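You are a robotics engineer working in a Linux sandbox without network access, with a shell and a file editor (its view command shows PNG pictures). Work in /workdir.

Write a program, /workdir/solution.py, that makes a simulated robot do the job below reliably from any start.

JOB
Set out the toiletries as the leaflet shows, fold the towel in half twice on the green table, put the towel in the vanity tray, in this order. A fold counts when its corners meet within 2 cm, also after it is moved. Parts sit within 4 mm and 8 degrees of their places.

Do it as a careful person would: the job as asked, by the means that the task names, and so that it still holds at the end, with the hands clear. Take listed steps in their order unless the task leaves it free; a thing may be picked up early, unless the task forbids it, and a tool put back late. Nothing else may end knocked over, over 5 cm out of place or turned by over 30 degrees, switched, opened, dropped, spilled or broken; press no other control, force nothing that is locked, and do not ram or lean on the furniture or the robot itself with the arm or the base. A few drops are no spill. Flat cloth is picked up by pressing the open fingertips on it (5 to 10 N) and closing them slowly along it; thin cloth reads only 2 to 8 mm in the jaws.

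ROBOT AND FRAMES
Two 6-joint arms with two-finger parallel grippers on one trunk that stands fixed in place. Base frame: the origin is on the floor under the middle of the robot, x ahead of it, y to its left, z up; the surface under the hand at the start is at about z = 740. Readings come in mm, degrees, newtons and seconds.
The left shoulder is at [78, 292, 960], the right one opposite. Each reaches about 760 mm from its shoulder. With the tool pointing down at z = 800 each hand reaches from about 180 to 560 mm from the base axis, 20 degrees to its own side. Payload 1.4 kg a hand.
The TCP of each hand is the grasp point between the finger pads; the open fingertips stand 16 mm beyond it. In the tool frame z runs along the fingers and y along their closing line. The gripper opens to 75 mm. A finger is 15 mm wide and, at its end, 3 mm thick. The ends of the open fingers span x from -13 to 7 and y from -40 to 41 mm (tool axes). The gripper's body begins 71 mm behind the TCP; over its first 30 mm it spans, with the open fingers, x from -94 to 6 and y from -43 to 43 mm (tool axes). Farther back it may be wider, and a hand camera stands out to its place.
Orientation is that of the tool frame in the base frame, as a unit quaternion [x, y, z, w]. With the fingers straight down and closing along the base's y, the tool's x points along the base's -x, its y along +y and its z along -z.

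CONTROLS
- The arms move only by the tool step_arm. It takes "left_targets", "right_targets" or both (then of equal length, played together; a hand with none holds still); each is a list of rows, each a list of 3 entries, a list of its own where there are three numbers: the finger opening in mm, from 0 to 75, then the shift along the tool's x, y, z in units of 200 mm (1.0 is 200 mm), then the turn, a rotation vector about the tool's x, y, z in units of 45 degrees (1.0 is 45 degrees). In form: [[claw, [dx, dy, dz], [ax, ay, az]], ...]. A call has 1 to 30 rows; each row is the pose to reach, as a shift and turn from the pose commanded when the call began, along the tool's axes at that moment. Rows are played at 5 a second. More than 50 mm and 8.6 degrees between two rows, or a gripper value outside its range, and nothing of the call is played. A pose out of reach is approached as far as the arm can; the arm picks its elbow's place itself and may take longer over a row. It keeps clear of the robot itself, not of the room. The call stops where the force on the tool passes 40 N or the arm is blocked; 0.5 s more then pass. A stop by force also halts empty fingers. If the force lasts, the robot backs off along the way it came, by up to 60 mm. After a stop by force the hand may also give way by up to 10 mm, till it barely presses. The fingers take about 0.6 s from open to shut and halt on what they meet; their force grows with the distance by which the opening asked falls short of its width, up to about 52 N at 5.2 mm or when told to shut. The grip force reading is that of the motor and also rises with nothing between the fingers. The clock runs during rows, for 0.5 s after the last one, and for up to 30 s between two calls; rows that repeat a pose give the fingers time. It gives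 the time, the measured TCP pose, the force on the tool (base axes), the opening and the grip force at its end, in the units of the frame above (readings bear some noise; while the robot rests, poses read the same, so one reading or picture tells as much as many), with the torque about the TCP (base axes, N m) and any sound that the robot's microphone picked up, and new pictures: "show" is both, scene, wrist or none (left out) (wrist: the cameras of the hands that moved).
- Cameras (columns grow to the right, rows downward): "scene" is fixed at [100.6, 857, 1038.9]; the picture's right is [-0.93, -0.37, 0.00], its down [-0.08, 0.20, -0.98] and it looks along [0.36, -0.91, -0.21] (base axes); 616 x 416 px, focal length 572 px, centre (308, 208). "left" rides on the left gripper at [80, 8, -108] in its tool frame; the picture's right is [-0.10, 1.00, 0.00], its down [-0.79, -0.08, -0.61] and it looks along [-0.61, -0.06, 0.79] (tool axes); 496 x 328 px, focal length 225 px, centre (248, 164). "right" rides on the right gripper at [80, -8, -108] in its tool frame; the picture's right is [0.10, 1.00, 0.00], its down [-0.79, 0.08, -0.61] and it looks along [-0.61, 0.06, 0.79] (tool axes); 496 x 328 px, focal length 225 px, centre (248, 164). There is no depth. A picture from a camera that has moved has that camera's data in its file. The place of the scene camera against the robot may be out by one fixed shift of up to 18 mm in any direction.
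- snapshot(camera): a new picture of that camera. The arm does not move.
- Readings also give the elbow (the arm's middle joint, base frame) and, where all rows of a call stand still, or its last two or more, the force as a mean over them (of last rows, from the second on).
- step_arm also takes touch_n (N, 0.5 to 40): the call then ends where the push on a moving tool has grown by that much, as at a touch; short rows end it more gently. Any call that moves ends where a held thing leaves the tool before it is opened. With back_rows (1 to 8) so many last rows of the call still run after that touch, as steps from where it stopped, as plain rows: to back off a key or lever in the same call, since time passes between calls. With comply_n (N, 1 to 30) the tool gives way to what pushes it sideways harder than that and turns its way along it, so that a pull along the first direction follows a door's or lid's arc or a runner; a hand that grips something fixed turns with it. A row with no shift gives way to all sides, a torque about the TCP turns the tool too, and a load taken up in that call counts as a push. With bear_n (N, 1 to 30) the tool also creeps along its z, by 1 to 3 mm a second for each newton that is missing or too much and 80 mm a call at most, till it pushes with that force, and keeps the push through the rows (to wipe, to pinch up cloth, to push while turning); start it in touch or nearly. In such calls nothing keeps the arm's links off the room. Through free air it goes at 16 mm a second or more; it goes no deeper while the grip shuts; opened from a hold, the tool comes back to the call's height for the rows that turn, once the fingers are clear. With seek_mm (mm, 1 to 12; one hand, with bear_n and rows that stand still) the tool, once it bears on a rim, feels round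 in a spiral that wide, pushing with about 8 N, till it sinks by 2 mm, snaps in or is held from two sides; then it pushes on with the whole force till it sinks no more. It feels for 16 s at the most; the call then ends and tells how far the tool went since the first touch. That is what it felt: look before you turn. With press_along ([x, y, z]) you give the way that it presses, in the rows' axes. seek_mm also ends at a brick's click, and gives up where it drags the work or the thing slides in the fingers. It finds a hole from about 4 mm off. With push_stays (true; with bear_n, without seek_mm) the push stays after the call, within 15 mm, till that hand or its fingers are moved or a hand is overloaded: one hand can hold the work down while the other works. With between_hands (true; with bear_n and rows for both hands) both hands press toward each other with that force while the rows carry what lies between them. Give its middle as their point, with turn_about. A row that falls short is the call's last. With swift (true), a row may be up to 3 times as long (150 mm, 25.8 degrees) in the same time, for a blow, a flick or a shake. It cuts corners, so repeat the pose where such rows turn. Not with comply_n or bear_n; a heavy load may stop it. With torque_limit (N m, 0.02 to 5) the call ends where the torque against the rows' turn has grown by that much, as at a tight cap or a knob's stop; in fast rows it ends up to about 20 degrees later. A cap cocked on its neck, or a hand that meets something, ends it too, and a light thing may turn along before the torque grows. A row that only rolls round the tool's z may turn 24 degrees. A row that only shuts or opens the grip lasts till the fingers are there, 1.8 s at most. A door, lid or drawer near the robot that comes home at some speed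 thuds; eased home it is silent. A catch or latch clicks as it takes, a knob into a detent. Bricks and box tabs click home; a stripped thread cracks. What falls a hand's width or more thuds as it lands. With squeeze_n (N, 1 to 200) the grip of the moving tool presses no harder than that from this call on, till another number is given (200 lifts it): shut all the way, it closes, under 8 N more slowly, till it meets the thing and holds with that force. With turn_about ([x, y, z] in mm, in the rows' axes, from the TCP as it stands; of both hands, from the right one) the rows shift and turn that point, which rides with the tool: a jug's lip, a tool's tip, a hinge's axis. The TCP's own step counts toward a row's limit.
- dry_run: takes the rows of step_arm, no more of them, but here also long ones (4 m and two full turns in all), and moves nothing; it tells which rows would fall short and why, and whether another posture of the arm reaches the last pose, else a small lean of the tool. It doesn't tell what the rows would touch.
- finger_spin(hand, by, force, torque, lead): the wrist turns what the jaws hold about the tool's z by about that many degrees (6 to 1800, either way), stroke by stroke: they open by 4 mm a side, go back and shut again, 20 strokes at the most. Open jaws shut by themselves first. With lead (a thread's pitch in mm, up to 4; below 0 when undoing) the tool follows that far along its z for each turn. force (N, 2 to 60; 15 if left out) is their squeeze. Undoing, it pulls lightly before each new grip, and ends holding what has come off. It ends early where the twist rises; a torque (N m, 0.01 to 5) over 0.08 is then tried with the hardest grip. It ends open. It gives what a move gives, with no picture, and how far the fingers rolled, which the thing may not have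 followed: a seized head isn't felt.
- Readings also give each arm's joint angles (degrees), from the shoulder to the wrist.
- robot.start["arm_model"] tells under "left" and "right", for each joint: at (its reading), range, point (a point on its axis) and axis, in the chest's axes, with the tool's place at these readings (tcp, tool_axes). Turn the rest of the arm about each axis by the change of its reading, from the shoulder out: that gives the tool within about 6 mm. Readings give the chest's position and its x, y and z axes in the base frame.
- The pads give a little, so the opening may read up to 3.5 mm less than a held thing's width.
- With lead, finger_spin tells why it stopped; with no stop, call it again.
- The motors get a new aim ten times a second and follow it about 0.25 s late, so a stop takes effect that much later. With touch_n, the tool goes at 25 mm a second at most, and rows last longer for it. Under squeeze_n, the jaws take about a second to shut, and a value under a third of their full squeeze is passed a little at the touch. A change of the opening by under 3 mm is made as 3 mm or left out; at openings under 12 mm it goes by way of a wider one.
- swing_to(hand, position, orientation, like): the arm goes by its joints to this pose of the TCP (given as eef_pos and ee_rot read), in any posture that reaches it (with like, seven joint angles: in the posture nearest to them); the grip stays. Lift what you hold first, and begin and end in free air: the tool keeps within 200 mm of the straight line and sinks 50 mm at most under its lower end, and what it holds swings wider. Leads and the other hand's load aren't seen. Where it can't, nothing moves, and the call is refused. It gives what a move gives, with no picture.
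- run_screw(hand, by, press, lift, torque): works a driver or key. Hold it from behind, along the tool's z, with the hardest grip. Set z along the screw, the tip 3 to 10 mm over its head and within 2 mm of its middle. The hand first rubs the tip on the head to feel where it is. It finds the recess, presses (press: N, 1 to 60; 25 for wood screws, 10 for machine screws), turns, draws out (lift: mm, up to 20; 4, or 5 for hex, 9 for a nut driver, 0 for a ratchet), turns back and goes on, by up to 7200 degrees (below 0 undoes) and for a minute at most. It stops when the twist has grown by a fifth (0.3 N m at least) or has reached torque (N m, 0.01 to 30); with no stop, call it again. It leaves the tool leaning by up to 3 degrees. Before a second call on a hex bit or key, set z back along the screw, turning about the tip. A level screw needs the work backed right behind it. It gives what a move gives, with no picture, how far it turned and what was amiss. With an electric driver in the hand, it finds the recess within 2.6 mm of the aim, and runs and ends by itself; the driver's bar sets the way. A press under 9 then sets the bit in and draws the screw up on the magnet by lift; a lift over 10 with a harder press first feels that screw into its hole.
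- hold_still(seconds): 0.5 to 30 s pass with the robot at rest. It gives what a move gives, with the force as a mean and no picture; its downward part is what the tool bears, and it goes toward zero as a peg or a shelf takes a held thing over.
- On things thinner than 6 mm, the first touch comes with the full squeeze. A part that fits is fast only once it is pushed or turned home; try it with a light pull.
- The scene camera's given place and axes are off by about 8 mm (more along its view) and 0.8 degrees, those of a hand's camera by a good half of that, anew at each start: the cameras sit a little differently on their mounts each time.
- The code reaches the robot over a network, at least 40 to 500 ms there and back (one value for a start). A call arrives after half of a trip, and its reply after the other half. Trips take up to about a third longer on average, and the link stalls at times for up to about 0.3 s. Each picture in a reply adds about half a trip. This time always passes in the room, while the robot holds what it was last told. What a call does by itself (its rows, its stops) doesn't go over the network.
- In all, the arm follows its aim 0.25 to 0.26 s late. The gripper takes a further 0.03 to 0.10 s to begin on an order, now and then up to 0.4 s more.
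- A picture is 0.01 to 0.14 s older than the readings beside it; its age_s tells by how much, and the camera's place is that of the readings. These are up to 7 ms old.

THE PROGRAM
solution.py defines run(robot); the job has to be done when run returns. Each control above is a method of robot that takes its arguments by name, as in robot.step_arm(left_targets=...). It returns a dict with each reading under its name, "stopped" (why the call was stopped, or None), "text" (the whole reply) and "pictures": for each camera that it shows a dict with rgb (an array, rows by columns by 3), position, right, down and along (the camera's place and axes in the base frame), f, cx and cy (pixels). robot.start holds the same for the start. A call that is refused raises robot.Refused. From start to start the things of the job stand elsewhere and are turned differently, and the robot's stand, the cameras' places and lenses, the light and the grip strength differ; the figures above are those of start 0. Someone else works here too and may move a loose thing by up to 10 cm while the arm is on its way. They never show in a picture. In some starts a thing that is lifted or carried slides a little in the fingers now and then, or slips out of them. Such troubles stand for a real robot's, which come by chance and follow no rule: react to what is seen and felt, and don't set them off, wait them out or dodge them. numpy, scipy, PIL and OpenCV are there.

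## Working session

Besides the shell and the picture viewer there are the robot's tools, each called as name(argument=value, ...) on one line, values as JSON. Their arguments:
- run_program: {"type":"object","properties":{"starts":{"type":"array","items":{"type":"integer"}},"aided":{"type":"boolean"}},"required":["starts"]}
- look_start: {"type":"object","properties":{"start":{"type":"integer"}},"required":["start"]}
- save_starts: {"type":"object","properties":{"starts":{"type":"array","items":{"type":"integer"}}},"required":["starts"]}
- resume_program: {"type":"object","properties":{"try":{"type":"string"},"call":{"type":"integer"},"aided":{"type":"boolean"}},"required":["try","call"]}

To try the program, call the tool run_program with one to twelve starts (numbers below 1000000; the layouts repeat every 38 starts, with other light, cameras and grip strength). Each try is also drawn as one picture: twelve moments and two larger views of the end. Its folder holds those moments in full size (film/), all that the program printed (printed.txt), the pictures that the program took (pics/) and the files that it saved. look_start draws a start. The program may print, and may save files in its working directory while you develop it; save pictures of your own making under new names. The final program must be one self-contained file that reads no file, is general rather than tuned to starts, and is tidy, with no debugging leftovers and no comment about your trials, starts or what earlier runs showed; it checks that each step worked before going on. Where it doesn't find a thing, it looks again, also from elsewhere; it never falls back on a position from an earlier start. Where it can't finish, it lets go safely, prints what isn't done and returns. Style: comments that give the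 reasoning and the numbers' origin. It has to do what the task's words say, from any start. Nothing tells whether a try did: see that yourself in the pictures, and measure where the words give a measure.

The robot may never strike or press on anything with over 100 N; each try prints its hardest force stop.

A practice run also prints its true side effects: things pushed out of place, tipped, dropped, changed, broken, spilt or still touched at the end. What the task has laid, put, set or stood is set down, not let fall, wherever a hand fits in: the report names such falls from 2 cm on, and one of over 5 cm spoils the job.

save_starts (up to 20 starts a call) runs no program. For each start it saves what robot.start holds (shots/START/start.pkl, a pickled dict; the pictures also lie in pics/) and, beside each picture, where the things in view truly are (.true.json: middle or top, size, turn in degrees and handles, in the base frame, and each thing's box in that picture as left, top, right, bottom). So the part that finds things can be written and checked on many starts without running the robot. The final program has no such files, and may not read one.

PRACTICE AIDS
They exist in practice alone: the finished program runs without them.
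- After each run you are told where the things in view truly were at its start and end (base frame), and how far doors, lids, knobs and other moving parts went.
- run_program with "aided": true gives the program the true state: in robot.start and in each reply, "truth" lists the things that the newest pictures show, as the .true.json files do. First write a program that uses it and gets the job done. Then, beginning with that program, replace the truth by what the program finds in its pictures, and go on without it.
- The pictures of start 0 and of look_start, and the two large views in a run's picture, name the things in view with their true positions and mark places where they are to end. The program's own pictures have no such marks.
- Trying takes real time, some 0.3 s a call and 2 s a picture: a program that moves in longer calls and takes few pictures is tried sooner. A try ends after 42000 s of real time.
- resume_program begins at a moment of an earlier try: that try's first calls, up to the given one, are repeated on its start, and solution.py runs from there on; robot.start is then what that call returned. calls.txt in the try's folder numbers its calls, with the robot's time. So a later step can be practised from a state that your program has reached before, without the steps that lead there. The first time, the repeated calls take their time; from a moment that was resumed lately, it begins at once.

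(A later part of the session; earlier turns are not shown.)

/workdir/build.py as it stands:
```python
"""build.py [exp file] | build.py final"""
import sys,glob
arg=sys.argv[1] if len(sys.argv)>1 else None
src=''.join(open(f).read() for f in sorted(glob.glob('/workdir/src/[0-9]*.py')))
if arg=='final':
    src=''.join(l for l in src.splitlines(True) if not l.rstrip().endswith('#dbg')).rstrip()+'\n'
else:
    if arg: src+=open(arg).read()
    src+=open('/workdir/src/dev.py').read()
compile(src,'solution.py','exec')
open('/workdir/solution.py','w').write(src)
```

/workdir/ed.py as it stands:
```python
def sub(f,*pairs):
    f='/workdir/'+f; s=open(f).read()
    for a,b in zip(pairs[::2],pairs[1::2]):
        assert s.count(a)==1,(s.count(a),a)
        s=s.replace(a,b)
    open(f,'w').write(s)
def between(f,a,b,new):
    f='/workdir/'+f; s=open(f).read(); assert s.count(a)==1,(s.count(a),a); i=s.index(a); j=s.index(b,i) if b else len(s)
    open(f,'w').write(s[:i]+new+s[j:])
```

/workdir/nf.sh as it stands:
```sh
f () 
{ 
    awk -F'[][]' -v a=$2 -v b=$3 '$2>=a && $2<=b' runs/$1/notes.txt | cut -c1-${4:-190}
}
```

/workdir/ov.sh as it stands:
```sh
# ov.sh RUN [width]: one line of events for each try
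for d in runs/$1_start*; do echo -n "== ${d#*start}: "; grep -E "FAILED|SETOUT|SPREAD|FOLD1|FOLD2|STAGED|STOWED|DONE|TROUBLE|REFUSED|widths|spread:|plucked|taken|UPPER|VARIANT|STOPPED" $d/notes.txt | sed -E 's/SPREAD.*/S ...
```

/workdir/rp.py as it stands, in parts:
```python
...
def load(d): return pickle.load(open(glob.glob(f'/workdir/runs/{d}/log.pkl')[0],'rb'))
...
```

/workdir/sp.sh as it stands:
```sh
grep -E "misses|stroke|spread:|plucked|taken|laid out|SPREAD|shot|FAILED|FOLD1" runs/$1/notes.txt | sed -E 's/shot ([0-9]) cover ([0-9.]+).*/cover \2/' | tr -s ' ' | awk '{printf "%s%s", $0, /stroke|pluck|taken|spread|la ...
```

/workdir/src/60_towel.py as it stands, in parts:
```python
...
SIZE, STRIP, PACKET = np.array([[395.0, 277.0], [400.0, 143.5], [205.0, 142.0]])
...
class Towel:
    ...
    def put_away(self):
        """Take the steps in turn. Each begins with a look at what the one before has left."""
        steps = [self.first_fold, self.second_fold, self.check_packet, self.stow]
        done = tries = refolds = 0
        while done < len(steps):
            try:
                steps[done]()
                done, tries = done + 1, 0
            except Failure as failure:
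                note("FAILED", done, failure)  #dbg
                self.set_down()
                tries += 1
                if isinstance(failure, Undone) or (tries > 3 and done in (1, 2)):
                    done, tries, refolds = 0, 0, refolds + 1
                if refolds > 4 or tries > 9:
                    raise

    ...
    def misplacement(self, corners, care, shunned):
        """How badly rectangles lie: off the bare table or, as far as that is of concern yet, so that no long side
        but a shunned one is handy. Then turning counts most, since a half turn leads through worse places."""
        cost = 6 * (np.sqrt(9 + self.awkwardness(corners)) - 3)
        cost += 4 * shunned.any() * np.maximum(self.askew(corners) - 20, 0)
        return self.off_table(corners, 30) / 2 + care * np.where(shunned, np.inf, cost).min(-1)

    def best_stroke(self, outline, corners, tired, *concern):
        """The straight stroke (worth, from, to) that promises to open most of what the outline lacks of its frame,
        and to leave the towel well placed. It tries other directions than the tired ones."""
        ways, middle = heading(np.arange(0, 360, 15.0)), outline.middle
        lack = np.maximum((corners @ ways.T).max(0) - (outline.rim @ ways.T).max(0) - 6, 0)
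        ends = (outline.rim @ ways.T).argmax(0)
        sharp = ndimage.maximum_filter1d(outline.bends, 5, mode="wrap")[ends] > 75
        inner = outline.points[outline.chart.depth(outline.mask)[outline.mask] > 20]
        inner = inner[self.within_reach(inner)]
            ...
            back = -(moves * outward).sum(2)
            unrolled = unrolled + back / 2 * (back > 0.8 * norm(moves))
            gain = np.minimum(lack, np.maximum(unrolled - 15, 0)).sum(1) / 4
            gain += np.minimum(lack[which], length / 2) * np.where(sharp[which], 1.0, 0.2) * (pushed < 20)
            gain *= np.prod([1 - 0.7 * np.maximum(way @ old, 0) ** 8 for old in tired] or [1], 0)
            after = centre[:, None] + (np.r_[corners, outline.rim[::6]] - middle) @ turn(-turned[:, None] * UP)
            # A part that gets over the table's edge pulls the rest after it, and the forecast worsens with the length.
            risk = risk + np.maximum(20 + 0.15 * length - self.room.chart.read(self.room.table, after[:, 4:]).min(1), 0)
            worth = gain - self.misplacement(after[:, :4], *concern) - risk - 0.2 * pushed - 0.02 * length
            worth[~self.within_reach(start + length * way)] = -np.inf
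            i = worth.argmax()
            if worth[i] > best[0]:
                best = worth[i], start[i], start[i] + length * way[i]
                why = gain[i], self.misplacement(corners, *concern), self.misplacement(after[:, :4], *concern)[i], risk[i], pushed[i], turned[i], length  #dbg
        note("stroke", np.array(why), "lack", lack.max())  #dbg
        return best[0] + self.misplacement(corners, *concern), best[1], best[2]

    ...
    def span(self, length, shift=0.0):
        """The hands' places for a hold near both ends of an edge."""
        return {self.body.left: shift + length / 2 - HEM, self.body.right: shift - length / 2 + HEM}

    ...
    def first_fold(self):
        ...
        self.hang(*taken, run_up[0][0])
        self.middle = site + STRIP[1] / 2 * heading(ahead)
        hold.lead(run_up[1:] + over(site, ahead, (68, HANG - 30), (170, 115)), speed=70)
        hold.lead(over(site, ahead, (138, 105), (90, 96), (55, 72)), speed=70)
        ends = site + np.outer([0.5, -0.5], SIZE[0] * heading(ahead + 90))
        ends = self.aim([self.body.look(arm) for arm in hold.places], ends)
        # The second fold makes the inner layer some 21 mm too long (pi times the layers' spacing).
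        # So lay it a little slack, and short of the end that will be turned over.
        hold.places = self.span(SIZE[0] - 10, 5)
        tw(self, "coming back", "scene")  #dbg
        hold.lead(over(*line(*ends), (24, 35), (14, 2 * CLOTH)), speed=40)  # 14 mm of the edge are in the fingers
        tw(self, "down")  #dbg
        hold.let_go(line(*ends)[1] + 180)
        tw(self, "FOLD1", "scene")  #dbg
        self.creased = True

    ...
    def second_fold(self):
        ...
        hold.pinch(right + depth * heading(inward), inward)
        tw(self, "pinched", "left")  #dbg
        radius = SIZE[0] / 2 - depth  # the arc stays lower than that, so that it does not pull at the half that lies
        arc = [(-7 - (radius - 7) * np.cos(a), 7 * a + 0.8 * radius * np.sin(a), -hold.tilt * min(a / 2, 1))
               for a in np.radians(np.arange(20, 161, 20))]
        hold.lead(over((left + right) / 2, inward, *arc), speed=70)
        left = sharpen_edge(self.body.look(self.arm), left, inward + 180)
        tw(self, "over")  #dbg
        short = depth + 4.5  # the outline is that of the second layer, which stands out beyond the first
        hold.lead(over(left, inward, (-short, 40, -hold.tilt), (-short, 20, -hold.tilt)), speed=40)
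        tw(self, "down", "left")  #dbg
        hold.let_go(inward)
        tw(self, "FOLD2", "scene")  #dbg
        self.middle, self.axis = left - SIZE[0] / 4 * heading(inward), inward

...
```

```bash
cd /workdir; bash ov.sh 070; python3 an8.py 070; grep -hE "\] (coming back|down|FOLD1) " runs/070_start103[0-2]/notes.txt | cut -c1-200
```

```text
== 1029: [220] SETOUT [342] SPREAD [371] FOLD1 [21, 3] [381] widths [143. 142.7] [405] FOLD2 [25] [416] FAILED 2 corners do not meet [438] plucked [605] spread: the towel is not in the fingers [717] plucked [857] plucked [1015] SPREAD [1043] FOLD1 [5, 12] [1053] widths [144.6 144.3] [1077] FOLD2 [16] [1123] STAGED 16 [1155] STOWED 23 [1162] DONE 
== 1030: [207] SETOUT [269] SPREAD [298] FOLD1 [5, 9] [311] widths [142.2 143.5] [335] FOLD2 [17] [382] STAGED 17 [408] STOWED 15 [415] DONE 
== 1031: [225] SETOUT [297] SPREAD [326] FOLD1 [4, 8] [336] widths [141.4 143.3] [360] FOLD2 [17] [407] STAGED 17 [434] STOWED 14 [441] DONE 
== 1032: [221] SETOUT [302] SPREAD [330] FOLD1 [4, 6] [343] widths [142.7 140.9] [367] FOLD2 [21] [417] STAGED 20 [443] STOWED 18 [450] DONE 
== 1033: [226] SETOUT [413] SPREAD [442] FOLD1 [2, 4] [455] widths [143.3 142.2] [479] FOLD2 [23] [490] FAILED 2 corners do not meet [512] plucked [778] taken [800] SPREAD [828] FOLD1 [12, 3] [841] widths [141.8 142.4] [865] FOLD2 [16] [911] STAGED 16 [938] STOWED 14 [945] DONE 
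== 1034: [232] SETOUT [351] SPREAD [379] FOLD1 [5, 10] [392] widths [141.9 142.1] [416] FOLD2 [15] [465] STAGED 15 [492] STOWED 14 [499] DONE 
== 1035: [221] SETOUT [394] spread: the left arm did not get to its goal [398] FAILED 0 the right arm did not get to its goal [467] taken [469] STOPPED (right hand): the held thing left the tool [471] spread: (right hand): the held thing left the tool [742] plucked [902] spread: the towel is not in the fingers [1038] FAILED 0 the towel could not be spread out [1234] taken [1256] SPREAD [1284] FOLD1 [11, 5] [1294] widths [141.3 142.6] [1318] FOLD2 [20] [1329] FAILED 2 corners do not meet [1351] plucked [1573] plucked [1851] plucked [1961] FAILED 0 the towel could not be spread out [2105] plucked [2106] spread: the towel is not in the fingers [2304] SPREAD [2332] FOLD1 [4, 8] [2345] widths [143.5 141.3] [2369] FOLD2 [18] [2415] STAGED 19 [2441] STOWED 20 [2448] DONE 
== 1036: [229] SETOUT [357] SPREAD [385] FOLD1 [5, 9] [395] widths [142.7 140.9] [419] FOLD2 [18] [465] STAGED 18 [491] STOWED 18 [498] DONE 
070_start1029 [-2 -5 -1 12] [ -3  -3  -1   5  -5 -11] 16 [ -1  -2   3   3  -4 -19] 23
070_start1030 [-4 -3  0  9] [-5 -3  0  8 -4 -9] 17 [-3 -3  2  6 -2 -9] 15
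070_start1031 [ 0 -4  0  8] [-1 -2  0 11 -6 -5] 17 [-1 -3  0  6 -5 -8] 14
070_start1032 [-4  1 -2  6] [ -4   1   1  10  -4 -10] 20 [ -1   0   6   6   0 -11] 18
070_start1033 [ 2 -2 -6 10] [ 1 -3 -8  8 -8 -8] 16 [  2  -3  -6   3  -8 -11] 14
070_start1034 [-4 -3 -1 10] [ -4  -3  -3   4  -5 -11] 15 [ -1  -2   0   0  -4 -14] 14
070_start1035 [ 3 -3 -2  8] [  0  -3   2   5  -5 -11] 17 [  0  -3   2   2  -9 -15] 20
070_start1036 [-2 -5 -1  9] [-2 -3  3  9 -1 -9] 18 [ -2  -5   4   5  -3 -12] 18
[ -1.4  -3.   -1.6   9.   -2.2  -2.4  -0.8   7.5  -4.8  -9.2  17.3  -0.9  -2.6   1.4   3.9  -4.4 -12.4  17.4]
[2.6 1.8 1.8 1.7 2.  1.3 3.2 2.4 1.9 1.9 1.6 1.4 1.3 3.4 2.1 2.8 3.3 3. ]
[294] coming back [[-2,194,3],[3,-201,3],[56,-191,93],[55,185,86]] tips [[55,174,77],[58,-173,78]] D [58, 54]
[295] down [[-2,193,3],[3,-202,3],[17,-182,35],[10,187,26]] tips [[9,175,16],[16,-163,20]] D [13, 24]
[298] FOLD1 [[-2,193,3],[3,-202,3],[3,-193,19],[-6,190,14]]   D [5, 9]
[332] down [[-2,193,3],[0,-24,38],[2,-8,37],[-4,-3,9]] tips [[43,168,26]] D [24]
[322] coming back [[-2,199,3],[-7,-195,3],[57,-201,83],[53,183,69]] tips [[54,177,74],[59,-176,84]] D [57, 64]
[323] down [[-3,198,3],[-7,-195,3],[2,-184,25],[8,186,8]] tips [[8,180,12],[7,-160,25]] D [16, 14]
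[326] FOLD1 [[-2,198,3],[-7,-195,3],[-7,-187,9],[-2,194,9]]   D [4, 8]
[357] down [[-2,198,3],[-2,-14,36],[2,-4,39],[-1,-2,6]] tips [[40,172,28]] D [14]
[326] coming back [[5,197,3],[0,-194,3],[56,-200,87],[56,190,88]] tips [[55,177,78],[56,-177,83]] D [51, 56]
[327] down [[5,197,3],[0,-194,3],[5,-182,21],[16,196,28]] tips [[14,182,18],[12,-160,19]] D [11, 13]
[330] FOLD1 [[6,197,3],[0,-194,3],[-2,-188,8],[2,198,14]]   D [4, 6]
[364] down [[6,197,3],[-2,-16,27],[5,-4,38],[-4,1,8]] tips [[48,171,26]] D [17]
```

```bash
cd /workdir && for s in 1029 1033 1035 1034; do echo $s; grep -hE "\] (pinched \[|coming back|down|FOLD1|FOLD2)|inset 4" runs/070_start$s/notes.txt | cut -c1-150; done
```

```text
1029
[356] pinched [[235,261,5],[359,-118,3],[118,-184,14],[13,178,3]] tips [[15,178,0],[114,-164,10]] D []
[367] coming back [[10,205,3],[-11,-191,3],[55,-199,82],[55,176,72]] tips [[56,178,71],[55,-178,82]] D [54, 66]
[368] down [[10,205,3],[-11,-191,3],[1,-177,22],[21,184,14]] tips [[21,185,11],[1,-156,21]] D [24, 18]
[371] FOLD1 [[9,204,3],[-12,-190,3],[-12,-187,11],[17,185,8]]   D [21, 3]
[396] pinched [[9,204,3],[-6,-184,3],[-4,-181,16],[17,185,8]] tips [[37,-164,6]] D [21, 4]
[402] down [[9,204,3],[18,-44,44],[11,-7,37],[8,-19,5]] tips [[52,169,27]] D [48]
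[405] FOLD2 [[9,204,3],[3,-21,38],[7,4,26],[8,-19,5]]   D [25]
[416]   inset 4 [ -1.15 -21.97   0.  ] True
[1028] pinched [[311,191,3],[303,-203,4],[45,-180,4],[56,193,8]] tips [[57,186,1],[55,-159,9]] D []
[1039] coming back [[1,201,5],[-18,-192,3],[55,-202,77],[55,183,78]] tips [[56,177,72],[57,-177,81]] D [57, 74]
[1040] down [[4,203,6],[-18,-192,3],[-15,-177,16],[11,189,18]] tips [[11,183,11],[-4,-156,21]] D [16, 15]
[1043] FOLD1 [[0,201,4],[-18,-192,3],[-19,-180,11],[-2,196,10]]   D [5, 12]
[1068] pinched [[0,201,5],[-5,-189,12],[-9,-166,31],[-2,196,10]] tips [[29,-162,6]] D [5, 23]
[1074] down [[0,201,4],[1,-20,32],[3,-12,38],[-3,-5,5]] tips [[41,170,26]] D [20]
[1077] FOLD2 [[0,200,3],[-5,-11,21],[-1,5,11],[-3,-3,5]]   D [16]
[1088]   inset 4 [ -0.42 -15.99   0.  ] True
1033
[427] pinched [[290,191,8],[300,-205,4],[42,-197,16],[45,175,16]] tips [[46,163,5],[48,-180,6]] D []
[438] coming back [[-7,190,3],[-2,-203,3],[52,-198,80],[54,188,85]] tips [[55,176,76],[54,-176,75]] D [61, 54]
[439] down [[-8,189,3],[-3,-203,3],[8,-191,23],[6,186,25]] tips [[7,174,15],[11,-167,18]] D [14, 16]
[442] FOLD1 [[-7,189,3],[-4,-203,3],[-2,-199,10],[-6,187,15]]   D [2, 4]
[470] pinched [[-7,189,3],[2,-196,6],[0,-177,27],[-6,187,15]] tips [[41,-174,6]] D [2, 19]
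[476] down [[-7,189,3],[1,-14,29],[8,-4,39],[0,-2,7]] tips [[39,165,26]] D [14]
[479] FOLD2 [[-7,189,3],[-4,-8,20],[4,14,7],[0,-2,6]]   D [23]
[490]   inset 4 [  0.58 -21.99   0.  ] True
[813] pinched [[3,-201,18],[11,181,14],[262,195,3],[259,-204,3]] tips [[11,168,2],[7,-178,10]] D []
[824] coming back [[54,-203,91],[54,188,83],[-16,193,3],[5,-203,7]] tips [[55,175,73],[54,-177,89]] D [49, 70]
[825] down [[11,-192,25],[-4,187,23],[-18,192,3],[4,-203,5]] tips [[-3,173,12],[14,-166,23]] D [13, 15]
[828] FOLD1 [[-2,-194,15],[-16,190,15],[-18,192,3],[4,-204,5]]   D [12, 3]
[856] pinched [[5,-188,23],[-16,190,15],[-18,192,3],[19,-192,18]] tips [[52,-168,9]] D [15, 3]
[862] down [[-22,177,46],[6,13,-32],[4,16,-43],[19,-17,7]] tips [[30,169,29]] D [36]
[865] FOLD2 [[-26,201,13],[9,-11,-4],[8,-8,-10],[0,-16,7]]   D [16]
[876]   inset 4 [  1.37 -17.45   0.  ] True
1035
[1269] pinched [[13,-192,17],[15,182,15],[269,193,3],[265,-206,3]] tips [[11,171,4],[14,-172,8]] D []
[1280] coming back [[56,-196,79],[56,186,85],[-2,201,6],[-8,-196,3]] tips [[53,175,76],[56,-176,75]] D [64, 60]
[1281] down [[4,-180,24],[10,193,24],[-4,200,3],[-10,-194,4]] tips [[5,181,14],[3,-158,21]] D [20, 16]
[1284] FOLD1 [[-9,-182,12],[-4,194,14],[-4,199,6],[-10,-194,4]]   D [11, 5]
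[1309] pinched [[-6,-175,20],[-4,194,14],[-4,199,6],[1,-185,14]] tips [[34,-164,6]] D [12, 5]
[1315] down [[-2,186,38],[-3,9,-27],[-2,14,-32],[2,-18,3]] tips [[34,171,26]] D [32]
[1318] FOLD2 [[-2,202,15],[-2,-7,-6],[-2,-2,-11],[-5,-20,9]]   D [20]
[1329]   inset 4 [ -2.51 -23.87   0.  ] True
[2317] pinched [[393,96,3],[257,-274,3],[32,-163,21],[153,190,16]] tips [[146,178,1],[37,-150,8]] D []
[2328] coming back [[-18,185,10],[-15,-207,3],[58,-199,82],[58,187,84]] tips [[55,177,73],[57,-175,79]] D [76, 74]
[2329] down [[-19,185,5],[-15,-207,3],[-7,-194,23],[-4,181,25]] tips [[-8,170,13],[-6,-170,20]] D [16, 15]
[2332] FOLD1 [[-20,183,10],[-17,-207,3],[-19,-199,15],[-17,180,18]]   D [4, 8]
[2360] pinched [[-20,183,10],[-13,-195,17],[-17,-188,22],[-17,180,18]] tips [[24,-176,5]] D [4, 8]
[2366] down [[-19,183,9],[5,-32,40],[3,-10,31],[-1,-4,5]] tips [[22,158,25]] D [32]
[2369] FOLD2 [[-20,183,4],[-5,-11,19],[2,5,11],[0,-3,5]]   D [18]
[2380]   inset 4 [ -0.84 -15.98   0.  ] True
1034
[364] pinched [[295,248,9],[297,-141,5],[49,-115,17],[46,270,19]] tips [[47,255,10],[47,-92,14]] D []
[375] coming back [[-4,192,3],[-15,-202,3],[59,-205,79],[54,192,89]] tips [[54,177,81],[56,-178,85]] D [58, 74]
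[376] down [[-5,192,3],[-16,-202,3],[-11,-188,21],[6,191,29]] tips [[5,176,21],[-8,-164,25]] D [11, 15]
[379] FOLD1 [[-4,192,3],[-15,-202,3],[-16,-192,9],[-8,189,11]]   D [5, 10]
[407] pinched [[-4,192,3],[-5,-197,11],[-11,-182,23],[-8,189,11]] tips [[31,-171,5]] D [5, 16]
[413] down [[-4,192,3],[1,-34,44],[2,-12,39],[-4,-3,9]] tips [[38,163,26]] D [34]
[416] FOLD2 [[-4,192,3],[-5,-11,24],[-3,4,11],[-4,-3,6]]   D [15]
[430]   inset 4 [ -0.37 -14.     0.  ] True
```

```bash
cd /workdir && source nf.sh; f 070_start1035 372 402 200; sed -n '380,402p' runs/070_start1035/calls.txt | cut -c1-200; sed -n '/^class Body/,$p' src/10_arm.py
```

```text
[372]   slid [ 5.41 -0.14  2.54] [ 3.1 -0.3  3.4]
[384] shot 3 cover 0.92 [[490. 419. 743.] [524. 112. 744.] [248.  92. 743.] [219. 420. 743.]] 0.91
[384] misses [[ 4.4 45.2] [30.   5.2]] plain [336.2 346.9] 1 tired 3
[384] stroke [ 36.2   2.6   0.    0.    0.  -11.   80. ] lack 37.16
[393]    >> step_arm left hand out of reach, approached as far as the arm can: row 6 (row 6: the arm would meet the robot's body; short by 6.0 mm and 1.0 degrees)
[394] spread: the left arm did not get to its goal
[397]    >> step_arm right hand out of reach, approached as far as the arm can: row 1 (row 1: joint 4 at its end (1 is at the shoulder); short by 13.0 mm and 1.0 degrees)
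[398] FAILED 0 the right arm did not get to its goal
[398] site [296.3 275.3 740. ] -5 [-125.  500.  740.] 0.00 0.00
380 599.3 s hold_still
381 599.4 s snapshot
382 604.7 s step_arm
383 605.8 s hold_still
384 606.0 s snapshot
385 609.5 s step_arm
386 610.5 s step_arm
387 616.4 s step_arm
388 617.6 s step_arm
389 618.8 s hold_still
390 618.9 s snapshot
391 620.1 s hold_still
392 620.3 s snapshot
393 622.2 s step_arm
394 623.1 s swing_to
395 625.3 s step_arm
396 627.1 s step_arm
397 627.9 s step_arm
398 628.8 s swing_to
399 634.4 s step_arm
400 635.5 s step_arm
401 636.8 s step_arm
402 641.0 s step_arm
class Body:
    """Moves the arms and takes their pictures."""

    def __init__(self, robot):
        self.robot = robot
        self.left, self.right = self.arms = [Arm(name, robot.start) for name in ("left", "right")]

    def call(self, control, **arguments):
        reply = getattr(self.robot, control)(**arguments)
        for arm in self.arms:
            arm.read(reply)
        return reply

    def anchor(self, arm):
        """Rows count from the commanded pose, which no reading gives. Command the present pose
        outright, so that it is known from here on."""
        p, R = self.chain_pose(arm)
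        like = np.zeros(7)
        like[arm.joints] = arm.command = arm.q.copy()
        try:
            self.call("swing_to", hand=arm.name, position=p.tolist(),
                      orientation=Rotation.from_matrix(R).as_quat().tolist(), like=like.tolist())
        except self.robot.Refused as refusal:  #dbg
            note("anchor refused", refusal)  #dbg
        except self.robot.Refused:
            pass  # the reading is then the best guess

    @staticmethod
    def chain_pose(arm):
        p, R = arm.chain(arm.q)[:2]
        return p[0], R[0]

    def play(self, tracks, **options):
        """Send rows of commanded joint angles and openings, {arm: (angles, gaps)}."""
        tracks, before = split_long_rows(tracks), {arm: arm.gap for arm in tracks}
        while all(len(gaps) for _, gaps in tracks.values()):
            rows, count = {}, 30
            for arm, (angles, gaps) in tracks.items():
                p, R = arm.chain(np.r_[[arm.command], angles[:count]])[:2]
                shifts, turns = (p[1:] - p[0]) @ R[0] / 200, turn_of(R[0].T @ R[1:]) / 45
                rows[arm] = [[float(np.clip(gap, 0, OPEN)), shift.tolist(), turned.tolist()]
                             for gap, shift, turned in zip(gaps, shifts, turns)]
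                # Far from the call's first pose, a small turn is a long step of the rotation vector.
                count = min([len(turns), *np.flatnonzero(norm(np.diff(turns, axis=0)) > 8.4 / 45) + 1])
            reply = self.call("step_arm", **{arm.name + "_targets": rows[arm][:count] for arm in rows}, **options)
            for arm, (angles, gaps) in tracks.items():
                arm.command, arm.gap = angles[count - 1], rows[arm][count - 1][0]
                tracks[arm] = angles[count:], gaps[count:]
            if reply["stopped"]:
                note("STOPPED", reply["stopped"])  #dbg
                for arm in tracks:
                    self.anchor(arm)
                    if before[arm] > 0:  # the fingers have halted too
                        arm.gap = arm.opening
                raise (Slipped if "left the tool" in reply["stopped"] else Failure)(reply["stopped"])
            for arm in tracks:
                if arm.name + " hand out of reach" in reply["text"]:
                    short = norm(arm.pose(arm.command)[0] - arm.pose()[0])
                    self.anchor(arm)
                    if short > 15:
                        raise Failure("the %s arm did not get to its goal" % arm.name)

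    def track(self, tracks, press=0.0, way=-UP, **options):
        """Lead the joints along rows of angles, commanding each ahead by its drag and by what it takes to press (N)."""
        commands = {}
        for arm, (angles, gaps) in tracks.items():
            lead, leads = np.clip(arm.command - arm.q, -DRAG, DRAG), []
            for q in angles:
                lead = np.clip(lead + 12 * (q - arm.q), -DRAG, DRAG)
                leads.append(lead)
                arm.follow(q)
            commands[arm] = (angles + leads + press * arm.lean(angles, way), gaps)
        self.play(commands, **options)

    def move_all(self, paths, speed=150.0, **options):
        """Move hands together in straight lines through {arm: [(p, R) or (p, R, gap), ...]}."""
        knots, spans = {}, 1e-3
        for arm, path in paths.items():
            p, R = (np.array([now] + [knot[i] for knot in path]) for i, now in enumerate(arm.pose()))
            gaps = [arm.gap]
            for knot in path:
                gaps.append(knot[2] if len(knot) > 2 else gaps[-1])
            turns = turn_of(R[1:] @ R[:-1].transpose(0, 2, 1))
            knots[arm] = p, R, turns, gaps
            spans = np.maximum(spans, np.maximum(norm(np.diff(p, axis=0)) / speed, norm(turns) / 30))
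        share = timing(spans)
        leg = np.minimum(share.astype(int), len(spans) - 1)
        part = (share - leg)[:, None]
        tracks = {}
        for arm, (p, R, turns, gaps) in knots.items():
            angles = arm.solve(p[leg] + part * (p[leg + 1] - p[leg]), turn(part * turns[leg]) @ R[leg], arm.q)[0]
            if norm(arm.pose(angles)[0] - p[leg] - part * (p[leg + 1] - p[leg])).max() > 2: note("unreached rows", arm.name, int((~reached).sum()), len(reached), p[-1])  #dbg
            tracks[arm] = angles, np.interp(share, np.arange(len(gaps)), gaps)
        self.track(tracks, **options)

    def move(self, arm, *path, **options):
        self.move_all({arm: path}, **options)

    def swing(self, goals, speed=190.0):
        """Move by the joints to {arm: angles}, or through rows of them. That stays in reach all the way."""
        stops, spans = {arm: np.vstack([arm.q, q]) for arm, q in goals.items()}, 1e-3
        for arm, q in stops.items():
            p, R = arm.pose(between(q, np.linspace(0, len(q) - 1, 10 * len(q) - 9)))
            steps = np.maximum(norm(np.diff(p, axis=0)) / speed, norm(turn_of(R[1:] @ R[:-1].transpose(0, 2, 1))) / 32)
            spans = np.maximum(spans, 10 * steps.reshape(-1, 10).max(1))
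        self.track({arm: (between(q, timing(spans)), arm.gap) for arm, q in stops.items()})

    def nudge(self, arm, tip, goal):
        """A small step of a point of the tool toward a goal. Any joint that turns back sticks and then jumps, so
        only the shoulder and the wrist are used: on the way down they keep their direction."""
        (p, R), J, fine = arm.pose(), arm.jacobian(arm.q)[0], [1, 3, 4]
        step, lead = np.zeros(6), arm.command - arm.q
        step[fine] = np.linalg.solve((J[:3] + np.radians(np.cross(J[3:].T, R @ tip)).T)[:, fine], goal - p - R @ tip)
        pull = np.sign(step) * np.clip(np.sign(step) * lead, 0.7 * DRAG, 1.3 * DRAG)
        lead = np.where(np.abs(step) > 0.09, step + pull, np.clip(lead, -0.5 * DRAG, 0.5 * DRAG))
        self.play({arm: ((arm.q + lead)[None], arm.gap)})
        p, R = arm.pose()
        return p + R @ tip

    def lower(self, arm, tip, goal):
        """Let a point of the tool down to a goal, in steps so short that the soft arm presses with 3 N at most.
        Returns where the point has got to."""
        step = np.clip(2.5 * arm.give(), 4, 9)
        halts, point = 0, arm.pose()[0] + arm.pose()[1] @ tip
        while halts < 2 and point[2] > goal[2] + 0.5:
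            before, point = point, self.nudge(arm, tip, at(goal, max(point[2] - step, goal[2] - 2.5)))
            halts += point[2] > before[2] - 1.2
            note("    lower", point - goal)  #dbg
        return point

    def grip(self, arm, gap, rows=1, press=0.0, **options):
        """Work the fingers, over that many rows, with the arm at rest or first made to press down (N)."""
        gaps = np.r_[[arm.gap] * (2 if press else 0), np.linspace(arm.gap, gap, rows + 1)[1:]]
        leans = np.outer(np.linspace(0.7, 1, len(gaps)), press * arm.lean(arm.q))
        self.play({arm: (arm.command + leans, gaps)}, **options)

    def lift_hands(self):
        for arm in self.arms:
            p, R = arm.pose()
            if p[2] < TABLE_Z + 90:
                with suppress(Failure):  # then it has risen as far as it can
                    self.move(arm, (at(p, TABLE_Z + 130), R), speed=100)

    def look(self, arm):
        self.call("hold_still", seconds=0.5)  # a picture is older than its pose, so the arm must be at rest
        return View(arm, self.robot.snapshot(camera=arm.name)["pictures"][arm.name])


def split_long_rows(tracks):
    """Put in rows wherever a step would come near the limit of 50 mm and 8.6 degrees."""
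    rows, parts = {}, 1
    for arm, (angles, gaps) in tracks.items():
        rows[arm] = np.c_[np.r_[[arm.command], angles], np.r_[arm.gap, np.broadcast_to(gaps, len(angles))]]
        p, R = arm.chain(rows[arm][:, :6])[:2]
        sizes = np.maximum(norm(np.diff(p, axis=0)) / 48, norm(turn_of(R[1:] @ R[:-1].transpose(0, 2, 1))) / 7.6)
        parts = np.maximum(parts, np.ceil(sizes).astype(int))
    for arm, r in rows.items():
        rows[arm] = np.concatenate([np.linspace(a, b, n + 1)[1:] for a, b, n in zip(r, r[1:], parts)])
    return {arm: (r[:, :6], r[:, 6]) for arm, r in rows.items()}


def timing(spans):
    """How far along legs of these durations (s) each row is, easing in and out over two rows."""
    ends = np.r_[0, np.cumsum(spans)]
    steps = np.convolve(np.ones(int(np.ceil(5 * ends[-1]))), [1, 2, 1])
    return np.interp(np.cumsum(steps) / steps.sum() * ends[-1], ends, np.arange(len(ends)))
```

```bash
cd /workdir && python3 - <<'EOF'
from rp import *
L=load('070_start1035')
for i in range(386,401):
    n,k,r=L[i]
    print(i,n,[x for x in k if 'targets' in x],np.array(r['left_eef_pos']),np.array(r['left_joint angles']),np.array(r['right_eef_pos']),np.array(r['right_joint angles']),r['left_finger_gap'],r['right_finger_gap'])
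print(L[393][2]['text'][:400])
EOF
grep -n "PLINTH" src/*.py | head; sed -n 1,135p src/10_arm.py | grep -n -A22 "def elbow_room\|def solve"; bash sp.sh 070_start1035 150 | head -48
```

```text
386 step_arm ['left_targets'] [219.6 425.3 830.1] [-56.1  18.2   0.  127.6  49.4  75.7  30.5] [ 264.3 -418.1 1000.9] [-30.    2.1   0.   97.7  80.5  90.1  -0.1] 42.7 0.0
387 step_arm ['right_targets'] [219.6 425.3 830.1] [-56.1  18.2   0.  127.6  49.4  75.7  30.5] [232.9 123.3 830.8] [ 70.8  56.2   0.   55.7  65.6  94.9 -12.9] 42.7 0.0
388 step_arm ['right_targets'] [219.6 425.3 830.1] [-56.1  18.2   0.  127.6  49.4  75.7  30.5] [232.5 122.2 829.2] [ 70.8  56.2   0.   56.1  65.4  95.1 -12.9] 42.7 42.9
389 hold_still [] [219.6 425.3 830.1] [-56.1  18.2   0.  127.6  49.4  75.7  30.5] [232.5 122.2 829.2] [ 70.8  56.2   0.   56.1  65.4  95.1 -12.9] 42.7 42.9
src/10_arm.py:13:COLUMN_RADIUS, COLUMN_TOP, PLINTH = 70.0, 960.0, np.array([163.0, 425.0, 858.0])
src/10_arm.py:107:        plinth = norm(np.maximum(np.maximum(centres, centres * [1, -1, 1]) - PLINTH, 0))
src/60_towel.py:23:    return norm(np.maximum(points - PLINTH, 0)[..., :2])
85:    def solve(self, p, R, seed=None, margin=2.0):
86-        """Motor angles that truly bring the hand to the poses, and whether they do."""
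87-        single = np.ndim(p) == 1 and np.ndim(R) == 2
88-        n = max(len(np.atleast_2d(p)), R.size // 9)
89-        p, R = np.broadcast_to(p, (n, 3)), np.broadcast_to(R, (n, 3, 3))
90-        if seed is None:
91-            seed = np.tile([0.0, 25.0, 80.0, 50.0, 90.0, 0.0], (n, 1))
92-            azimuth = bearing(p + R @ [-44.0, 0.0, -167.0] - self.base)  # of the wrist's middle
93-            seed[:, 0] = self.axes[0, 2] * azimuth
94-            seed[:, 5] = self.axes[0, 2] * wrap(azimuth + 90 - bearing(R[:, :, 1]))
95-        q, miss = self.converge(np.broadcast_to(seed, (n, 6)), p, R, 3.0, margin)
96-        reached = miss < 0.5
97-        if not reached.all():  # then the place matters more than the tilt
98-            q[~reached] = self.converge(q[~reached], p[~reached], R[~reached], 0.3, margin)[0]
99-        reached &= self.elbow_room(q) > 2 * margin
100-        return (q[0], reached[0]) if single else (q, reached)
101-
102:    def elbow_room(self, q):
103-        """For rows of angles, how far the hand stays from the robot's own body."""
104-        (p, R), balls = self.chain(q)[:2], hand_balls(60.0)
105-        centres = p[:, None] + balls[:, :3] @ R.transpose(0, 2, 1)
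106-        column = norm(at(centres - self.base, np.maximum(centres[..., 2] - COLUMN_TOP, 0))) - COLUMN_RADIUS
107-        plinth = norm(np.maximum(np.maximum(centres, centres * [1, -1, 1]) - PLINTH, 0))
108-        return (np.minimum(column, plinth) - balls[:, 3]).min(1)
109-
110-    def converge(self, q, p, R, mm_per_degree, margin):
111-        """Damped Newton steps within the joints' ranges. Returns the angles and what they miss by."""
112-        weight = np.repeat([1, mm_per_degree], 3)
113-        low, high = self.low + margin, self.high - margin
114-        low[2] = 20 + margin  # the elbow is straight at 14 degrees
115-        for _ in range(14):
116-            now_p, now_R = self.pose(q)
117-            miss = np.c_[p - now_p, turn_of(R @ now_R.transpose(0, 2, 1))] * weight
118-            if np.abs(miss).max() < 0.01:
119-                break
120-            J = self.jacobian(q + self.errors[:6]) * weight[:, None]
121-            for _ in range(2):  # the second time without the joints that push against their stops
122-                Jt = J.transpose(0, 2, 1)
123-                step = np.linalg.solve(Jt @ J + 0.02 * np.eye(6), Jt @ miss[..., None])[..., 0]
124-                J = J * ~(((q <= low) & (step < 0)) | ((q >= high) & (step > 0)))[:, None]
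[232] cover 0.29 misses [[102. 239.7] [251. 1. ]] plain [ 30. 184.7] 1 tired 0 stroke [130.5 50.4 65.1 0. 0. -33.7 340. ] lack 244.59
[259] cover 0.43 misses [[112.6 164.7] [ 2.9 117.1]] plain [ 30. 223.] 1 tired 0 stroke [106.3 67.6 0.3 0. 0. 26.1 220. ] lack 155.15
[274] cover 0.53 misses [[ 88.3 170.9] [ 7. 52.2]] plain [ 75.8 277.2] 1 tired 0 stroke [137.7 0.2 9.2 0. 3.5 0. 200. ] lack 155.68
[290] cover 0.82 misses [[86. 29.2] [ 1.4 46.7]] plain [251.8 302.5] 1 tired 0 stroke [ 68.3 4. 0.1 0. 0. 0. 140. ] lack 76.96
[305] cover 0.83 misses [[64.9 11.6] [ 4.5 53.9]] plain [296.7 318.9] 1 tired 1 stroke [ 60.5 0. 0.4 0. 0. 0. 160. ] lack 58.31
[320] cover 0.87 misses [[ 6.7 65.1] [46.1 7.5]] plain [304. 346.5] 1 tired 0 stroke [ 53.7 5.5 0.1 0. 0. -0. 160. ] lack 56.51
[339] cover 0.92 misses [[34.8 5. ] [ 2.9 32.5]] plain [345.6 344.6] 1 tired 0 stroke [ 32.4 0.1 0.1 0. 0. -0. 100. ] lack 28.61
[354] cover 0.92 misses [[ 4.4 43.3] [40. 2.9]] plain [338. 341.1] 1 tired 1 stroke [ 37.8 0.1 0.3 0. 0. 0. 120. ] lack 34.11
[369] cover 0.93 misses [[ 3.9 32. ] [36.2 2.1]] plain [345.9 347.4] 1 tired 2 stroke [27.6 0.1 0.5 0. 1.1 4.6 60. ] lack 30.07
[384] cover 0.92 misses [[ 4.4 45.2] [30. 5.2]] plain [336.2 346.9] 1 tired 3 stroke [ 36.2 2.6 0. 0. 0. -11. 80. ] lack 37.16
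[394] spread: the left arm did not get to its goal
[398] FAILED 0 the right arm did not get to its goal
[410] cover 0.92 misses [[ 3.3 45.8] [30.7 5.4]] plain [335.5 347.3] 1 tired 0 stroke [ 35.6 1.2 0. 0. 0. -11. 80. ] lack 37.37
[425] cover 0.91 misses [[45.5 5.1] [ 2.6 36.3]] plain [329.1 345.4] 1 tired 1 stroke [ 42.3 0. 0.7 0. 0. -0. 120. ] lack 39.41
[440] cover 0.92 misses [[ 2.5 45.4] [38.2 3.2]] plain [337.6 350.1] 1 tired 2 stroke [ 41.6 0.9 0. 0. 0. -0. 120. ] lack 39.00
[455] cover 0.92 misses [[37.3 2.6] [ 1.4 32.6]] plain [341.1 350.9] 1 tired 3 stroke [27.3 0. 0.1 0. 0. 4.6 60. ] lack 31.30
[467] taken [[240,171,3],[242,-158,4],[-29,-156,3],[-10,164,10]] tips [[-14,184,6],[-21,-117,9]] D []
[471] spread: stopped in row 8 (right hand): the held thing left the tool; the commanded pose is now the measured one
[475] laid out [[255,185,3],[89,29,4],[232,6,3],[6,134,21]] tips [[2,153,20]] D []
[488] cover 0.37 misses [[205.3 10.2] [ 1.5 246.2]] plain [166. 185.5] 1 tired 0 stroke [ 99.8 1.6 0.5 5. 0. -8.7 120. ] lack 229.87
[503] cover 0.38 misses [[194.3 17.1] [ 1.9 240.7]] plain [151.4 180.6] 1 tired 1 stroke [118. 0.3 1.5 0. 0. -0. 200. ] lack 221.14
[515] cover 0.39 misses [[197.9 13.7] [ 3.9 236.6]] plain [161.2 181.8] 1 tired 2 stroke [125.4 1.1 8.7 0. 14.3 -12. 240. ] lack 215.97
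[529] cover 0.40 misses [[204.2 3.2] [ 4.3 223.3]] plain [177.9 181.3] 1 tired 3 stroke [144.2 2.6 2.3 0. 12.7 -0. 280. ] lack 204.18
[541] cover 0.48 misses [[ 65.4 145.9] [ 43.4 93.6]] plain [144.6 206.2] 0 tired 0 stroke [128.7 118.3 13.6 0. 9.7 30.4 280. ] lack 124.01
[556] cover 0.56 misses [[106.7 27.6] [ 37.3 61.1]] plain [ 30. 256.8] 1 tired 0 stroke [127.1 6.3 0.8 0. 0. -13.5 220. ] lack 100.42
[574] cover 0.62 misses [[ 20.9 7.2] [ 34.8 187.4]] plain [324.8 111. ] 1 tired 0 stroke [106.8 24.2 18.7 0. 0. 0. 200. ] lack 164.16
[589] cover 0.63 misses [[ 24.5 7. ] [ 20. 179.7]] plain [285.4 146. ] 1 tired 1 stroke [119.4 6.1 8. 1.6 16.7 16. 300. ] lack 157.67
[605] cover 0.64 misses [[ 50.2 3.7] [ 18.3 152.3]] plain [253. 150.2] 1 tired 2 stroke [ 48.3 3. 1.6 0. 0. 9.5 140. ] lack 132.58
[620] cover 0.65 misses [[ 23.8 5.2] [ 9.9 179. ]] plain [249.3 175.9] 1 tired 3 stroke [ 46.2 0.9 0.9 6.5 0. -11. 80. ] lack 152.57
[635] cover 0.67 misses [[ 6.8 5.1] [ 10.4 184.3]] plain [388.5 176.6] 1 tired 0 stroke [ 29.7 6. 0.5 0. 0. -14.8 280. ] lack 170.26
[651] cover 0.66 misses [[ 4.1 6.7] [ 16.1 183.3]] plain [386.1 156.8] 1 tired 1 stroke [108.8 0.5 9.1 0. 16.8 14.8 260. ] lack 171.94
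[667] cover 0.66 misses [[ 33.5 3.9] [ 14.9 163.7]] plain [240.8 163.2] 1 tired 2 stroke [ 37. 4. 2.4 0. 0. 9.6 140. ] lack 145.97
[683] cover 0.67 misses [[ 17.3 10.9] [ 7.4 181.4]] plain [365.4 184.4] 0 tired 3 stroke [ 1.5 1397.2 1081.1 0.9 141.6 27. 280. ] lack 153.17
[698] cover 0.58 misses [[ 97.6 121.9] [ 20. 86.9]] plain [ 30. 216.2] 1 tired 4 stroke [140. 2.6 5.3 0. 0. 13.5 220. ] lack 115.76
[716] cover 0.65 misses [[ 47.6 2.4] [ 11.7 153.9]] plain [215.4 174.9] 1 tired 5 stroke [ 50. 1. 1.5 0. 1.8 0. 100. ] lack 138.64
[734] cover 0.64 misses [[ 75.1 4.4] [ 1.5 141.3]] plain [220.2 184.9] 1 tired 6 stroke [ 50.7 0.5 1.3 3.3 0. 18.6 140. ] lack 125.47
[742] plucked [[175,394,3],[403,75,4],[337,240,10],[7,216,3]] tips [[35,225,1]] D []
[749] laid out [[141,162,5],[239,137,3],[295,162,3],[26,116,3]] tips [[4,120,15]] D [61]
[762] cover 0.41 misses [[215.5 12.6] [ 86.7 170.1]] plain [165.2 30. ] 0 tired 0 stroke [102.3 126.9 4.3 0. 0. 13.2 220. ] lack 194.69
[778] cover 0.45 misses [[213.8 12. ] [ 67.3 156.8]] plain [166.2 30. ] 1 tired 0 stroke [150.9 7.3 1.6 0. 1.5 33.4 340. ] lack 202.30
[790] cover 0.47 misses [[232.7 38.8] [ 9.4 151.2]] plain [ 30. 224.1] 1 tired 1 stroke [160.7 3. 2.9 0. 0. -16. 300. ] lack 214.99
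[802] cover 0.49 misses [[168.5 2.6] [ 19.1 188.1]] plain [202.7 30. ] 1 tired 0 stroke [141. 118.9 11.3 0. 49.1 -31.4 320. ] lack 182.04
[820] cover 0.52 misses [[224.9 30.8] [ 4.7 128. ]] plain [ 30. 224.1] 0 tired 1 stroke [113.1 78.9 31.7 0. 6.8 -30.6 280. ] lack 204.34
[835] cover 0.50 misses [[ 7.7 126.8] [233.4 27.7]] plain [238.9 30. ] 1 tired 2 stroke [ 82.6 15.3 16.7 0. 12.9 -20.8 160. ] lack 216.19
[847] cover 0.50 misses [[ 6.5 125.9] [234.9 23.3]] plain [235.8 30. ] 1 tired 3 stroke [142.4 8.5 32.4 0. 0. -0. 260. ] lack 208.22
[863] cover 0.51 misses [[ 8.9 126.5] [230.5 24.8]] plain [230.5 38.8] 0 tired 4 stroke [ 47. 19.1 3.3 0. 0. 0. 180. ] lack 202.94
[879] cover 0.52 misses [[ 2.2 128. ] [225.8 25.6]] plain [259.3 30. ] 1 tired 5 stroke [106.1 1.5 23.3 0. 0. -0. 200. ] lack 202.20
[895] cover 0.52 misses [[ 1.9 121.1] [227.1 20.9]] plain [261.3 38.6] 0 tired 6 stroke [ 92.2 7.1 0.7 0. 49.6 -12. 200. ] lack 208.05Traceback (most recent call last):
  File "<stdin>", line 5, in <module>
KeyError: 'left_eef_pos'
```

```bash
cd /workdir && python3 - <<'EOF'
from ed import *
f='src/60_towel.py'
sub(f,'self.span(SIZE[0] - 10, 5)','self.span(SIZE[0] - 10, 12)','short = depth + 4.5','short = depth - 1.5','refolds > 4','refolds > 7',
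'def best_stroke(self, outline, corners, tired, *concern):','def best_stroke(self, outline, corners, tired, care, shunned):',
'''            worth = gain - self.misplacement(after[:, :4], *concern) - risk - 0.2 * pushed - 0.02 * length
''','''            harm = max(care, 1) ** 2 * (risk + 0.2 * pushed) + 0.02 * length
            worth = gain - harm - self.misplacement(after[:, :4], care, shunned)
''','self.misplacement(corners, *concern), self.misplacement(after[:, :4], *concern)[i]','self.misplacement(corners, care, shunned), self.misplacement(after[:, :4], care, shunned)[i]',
'best[0] + self.misplacement(corners, *concern)','best[0] + self.misplacement(corners, care, shunned)')
EOF
python3 build.py; OMP_NUM_THREADS=1 OPENBLAS_NUM_THREADS=1 timeout 560 python3 tn0.py "[(4,20)]"
```

```text
(4, 20) [9, 9, 9, 11, 7, 7, 8, 8] [[31, 33, 21, 22, 34, 32, 18, 27], [31, 25, 18, -37, 3, -50, 18, 27]]
  
```

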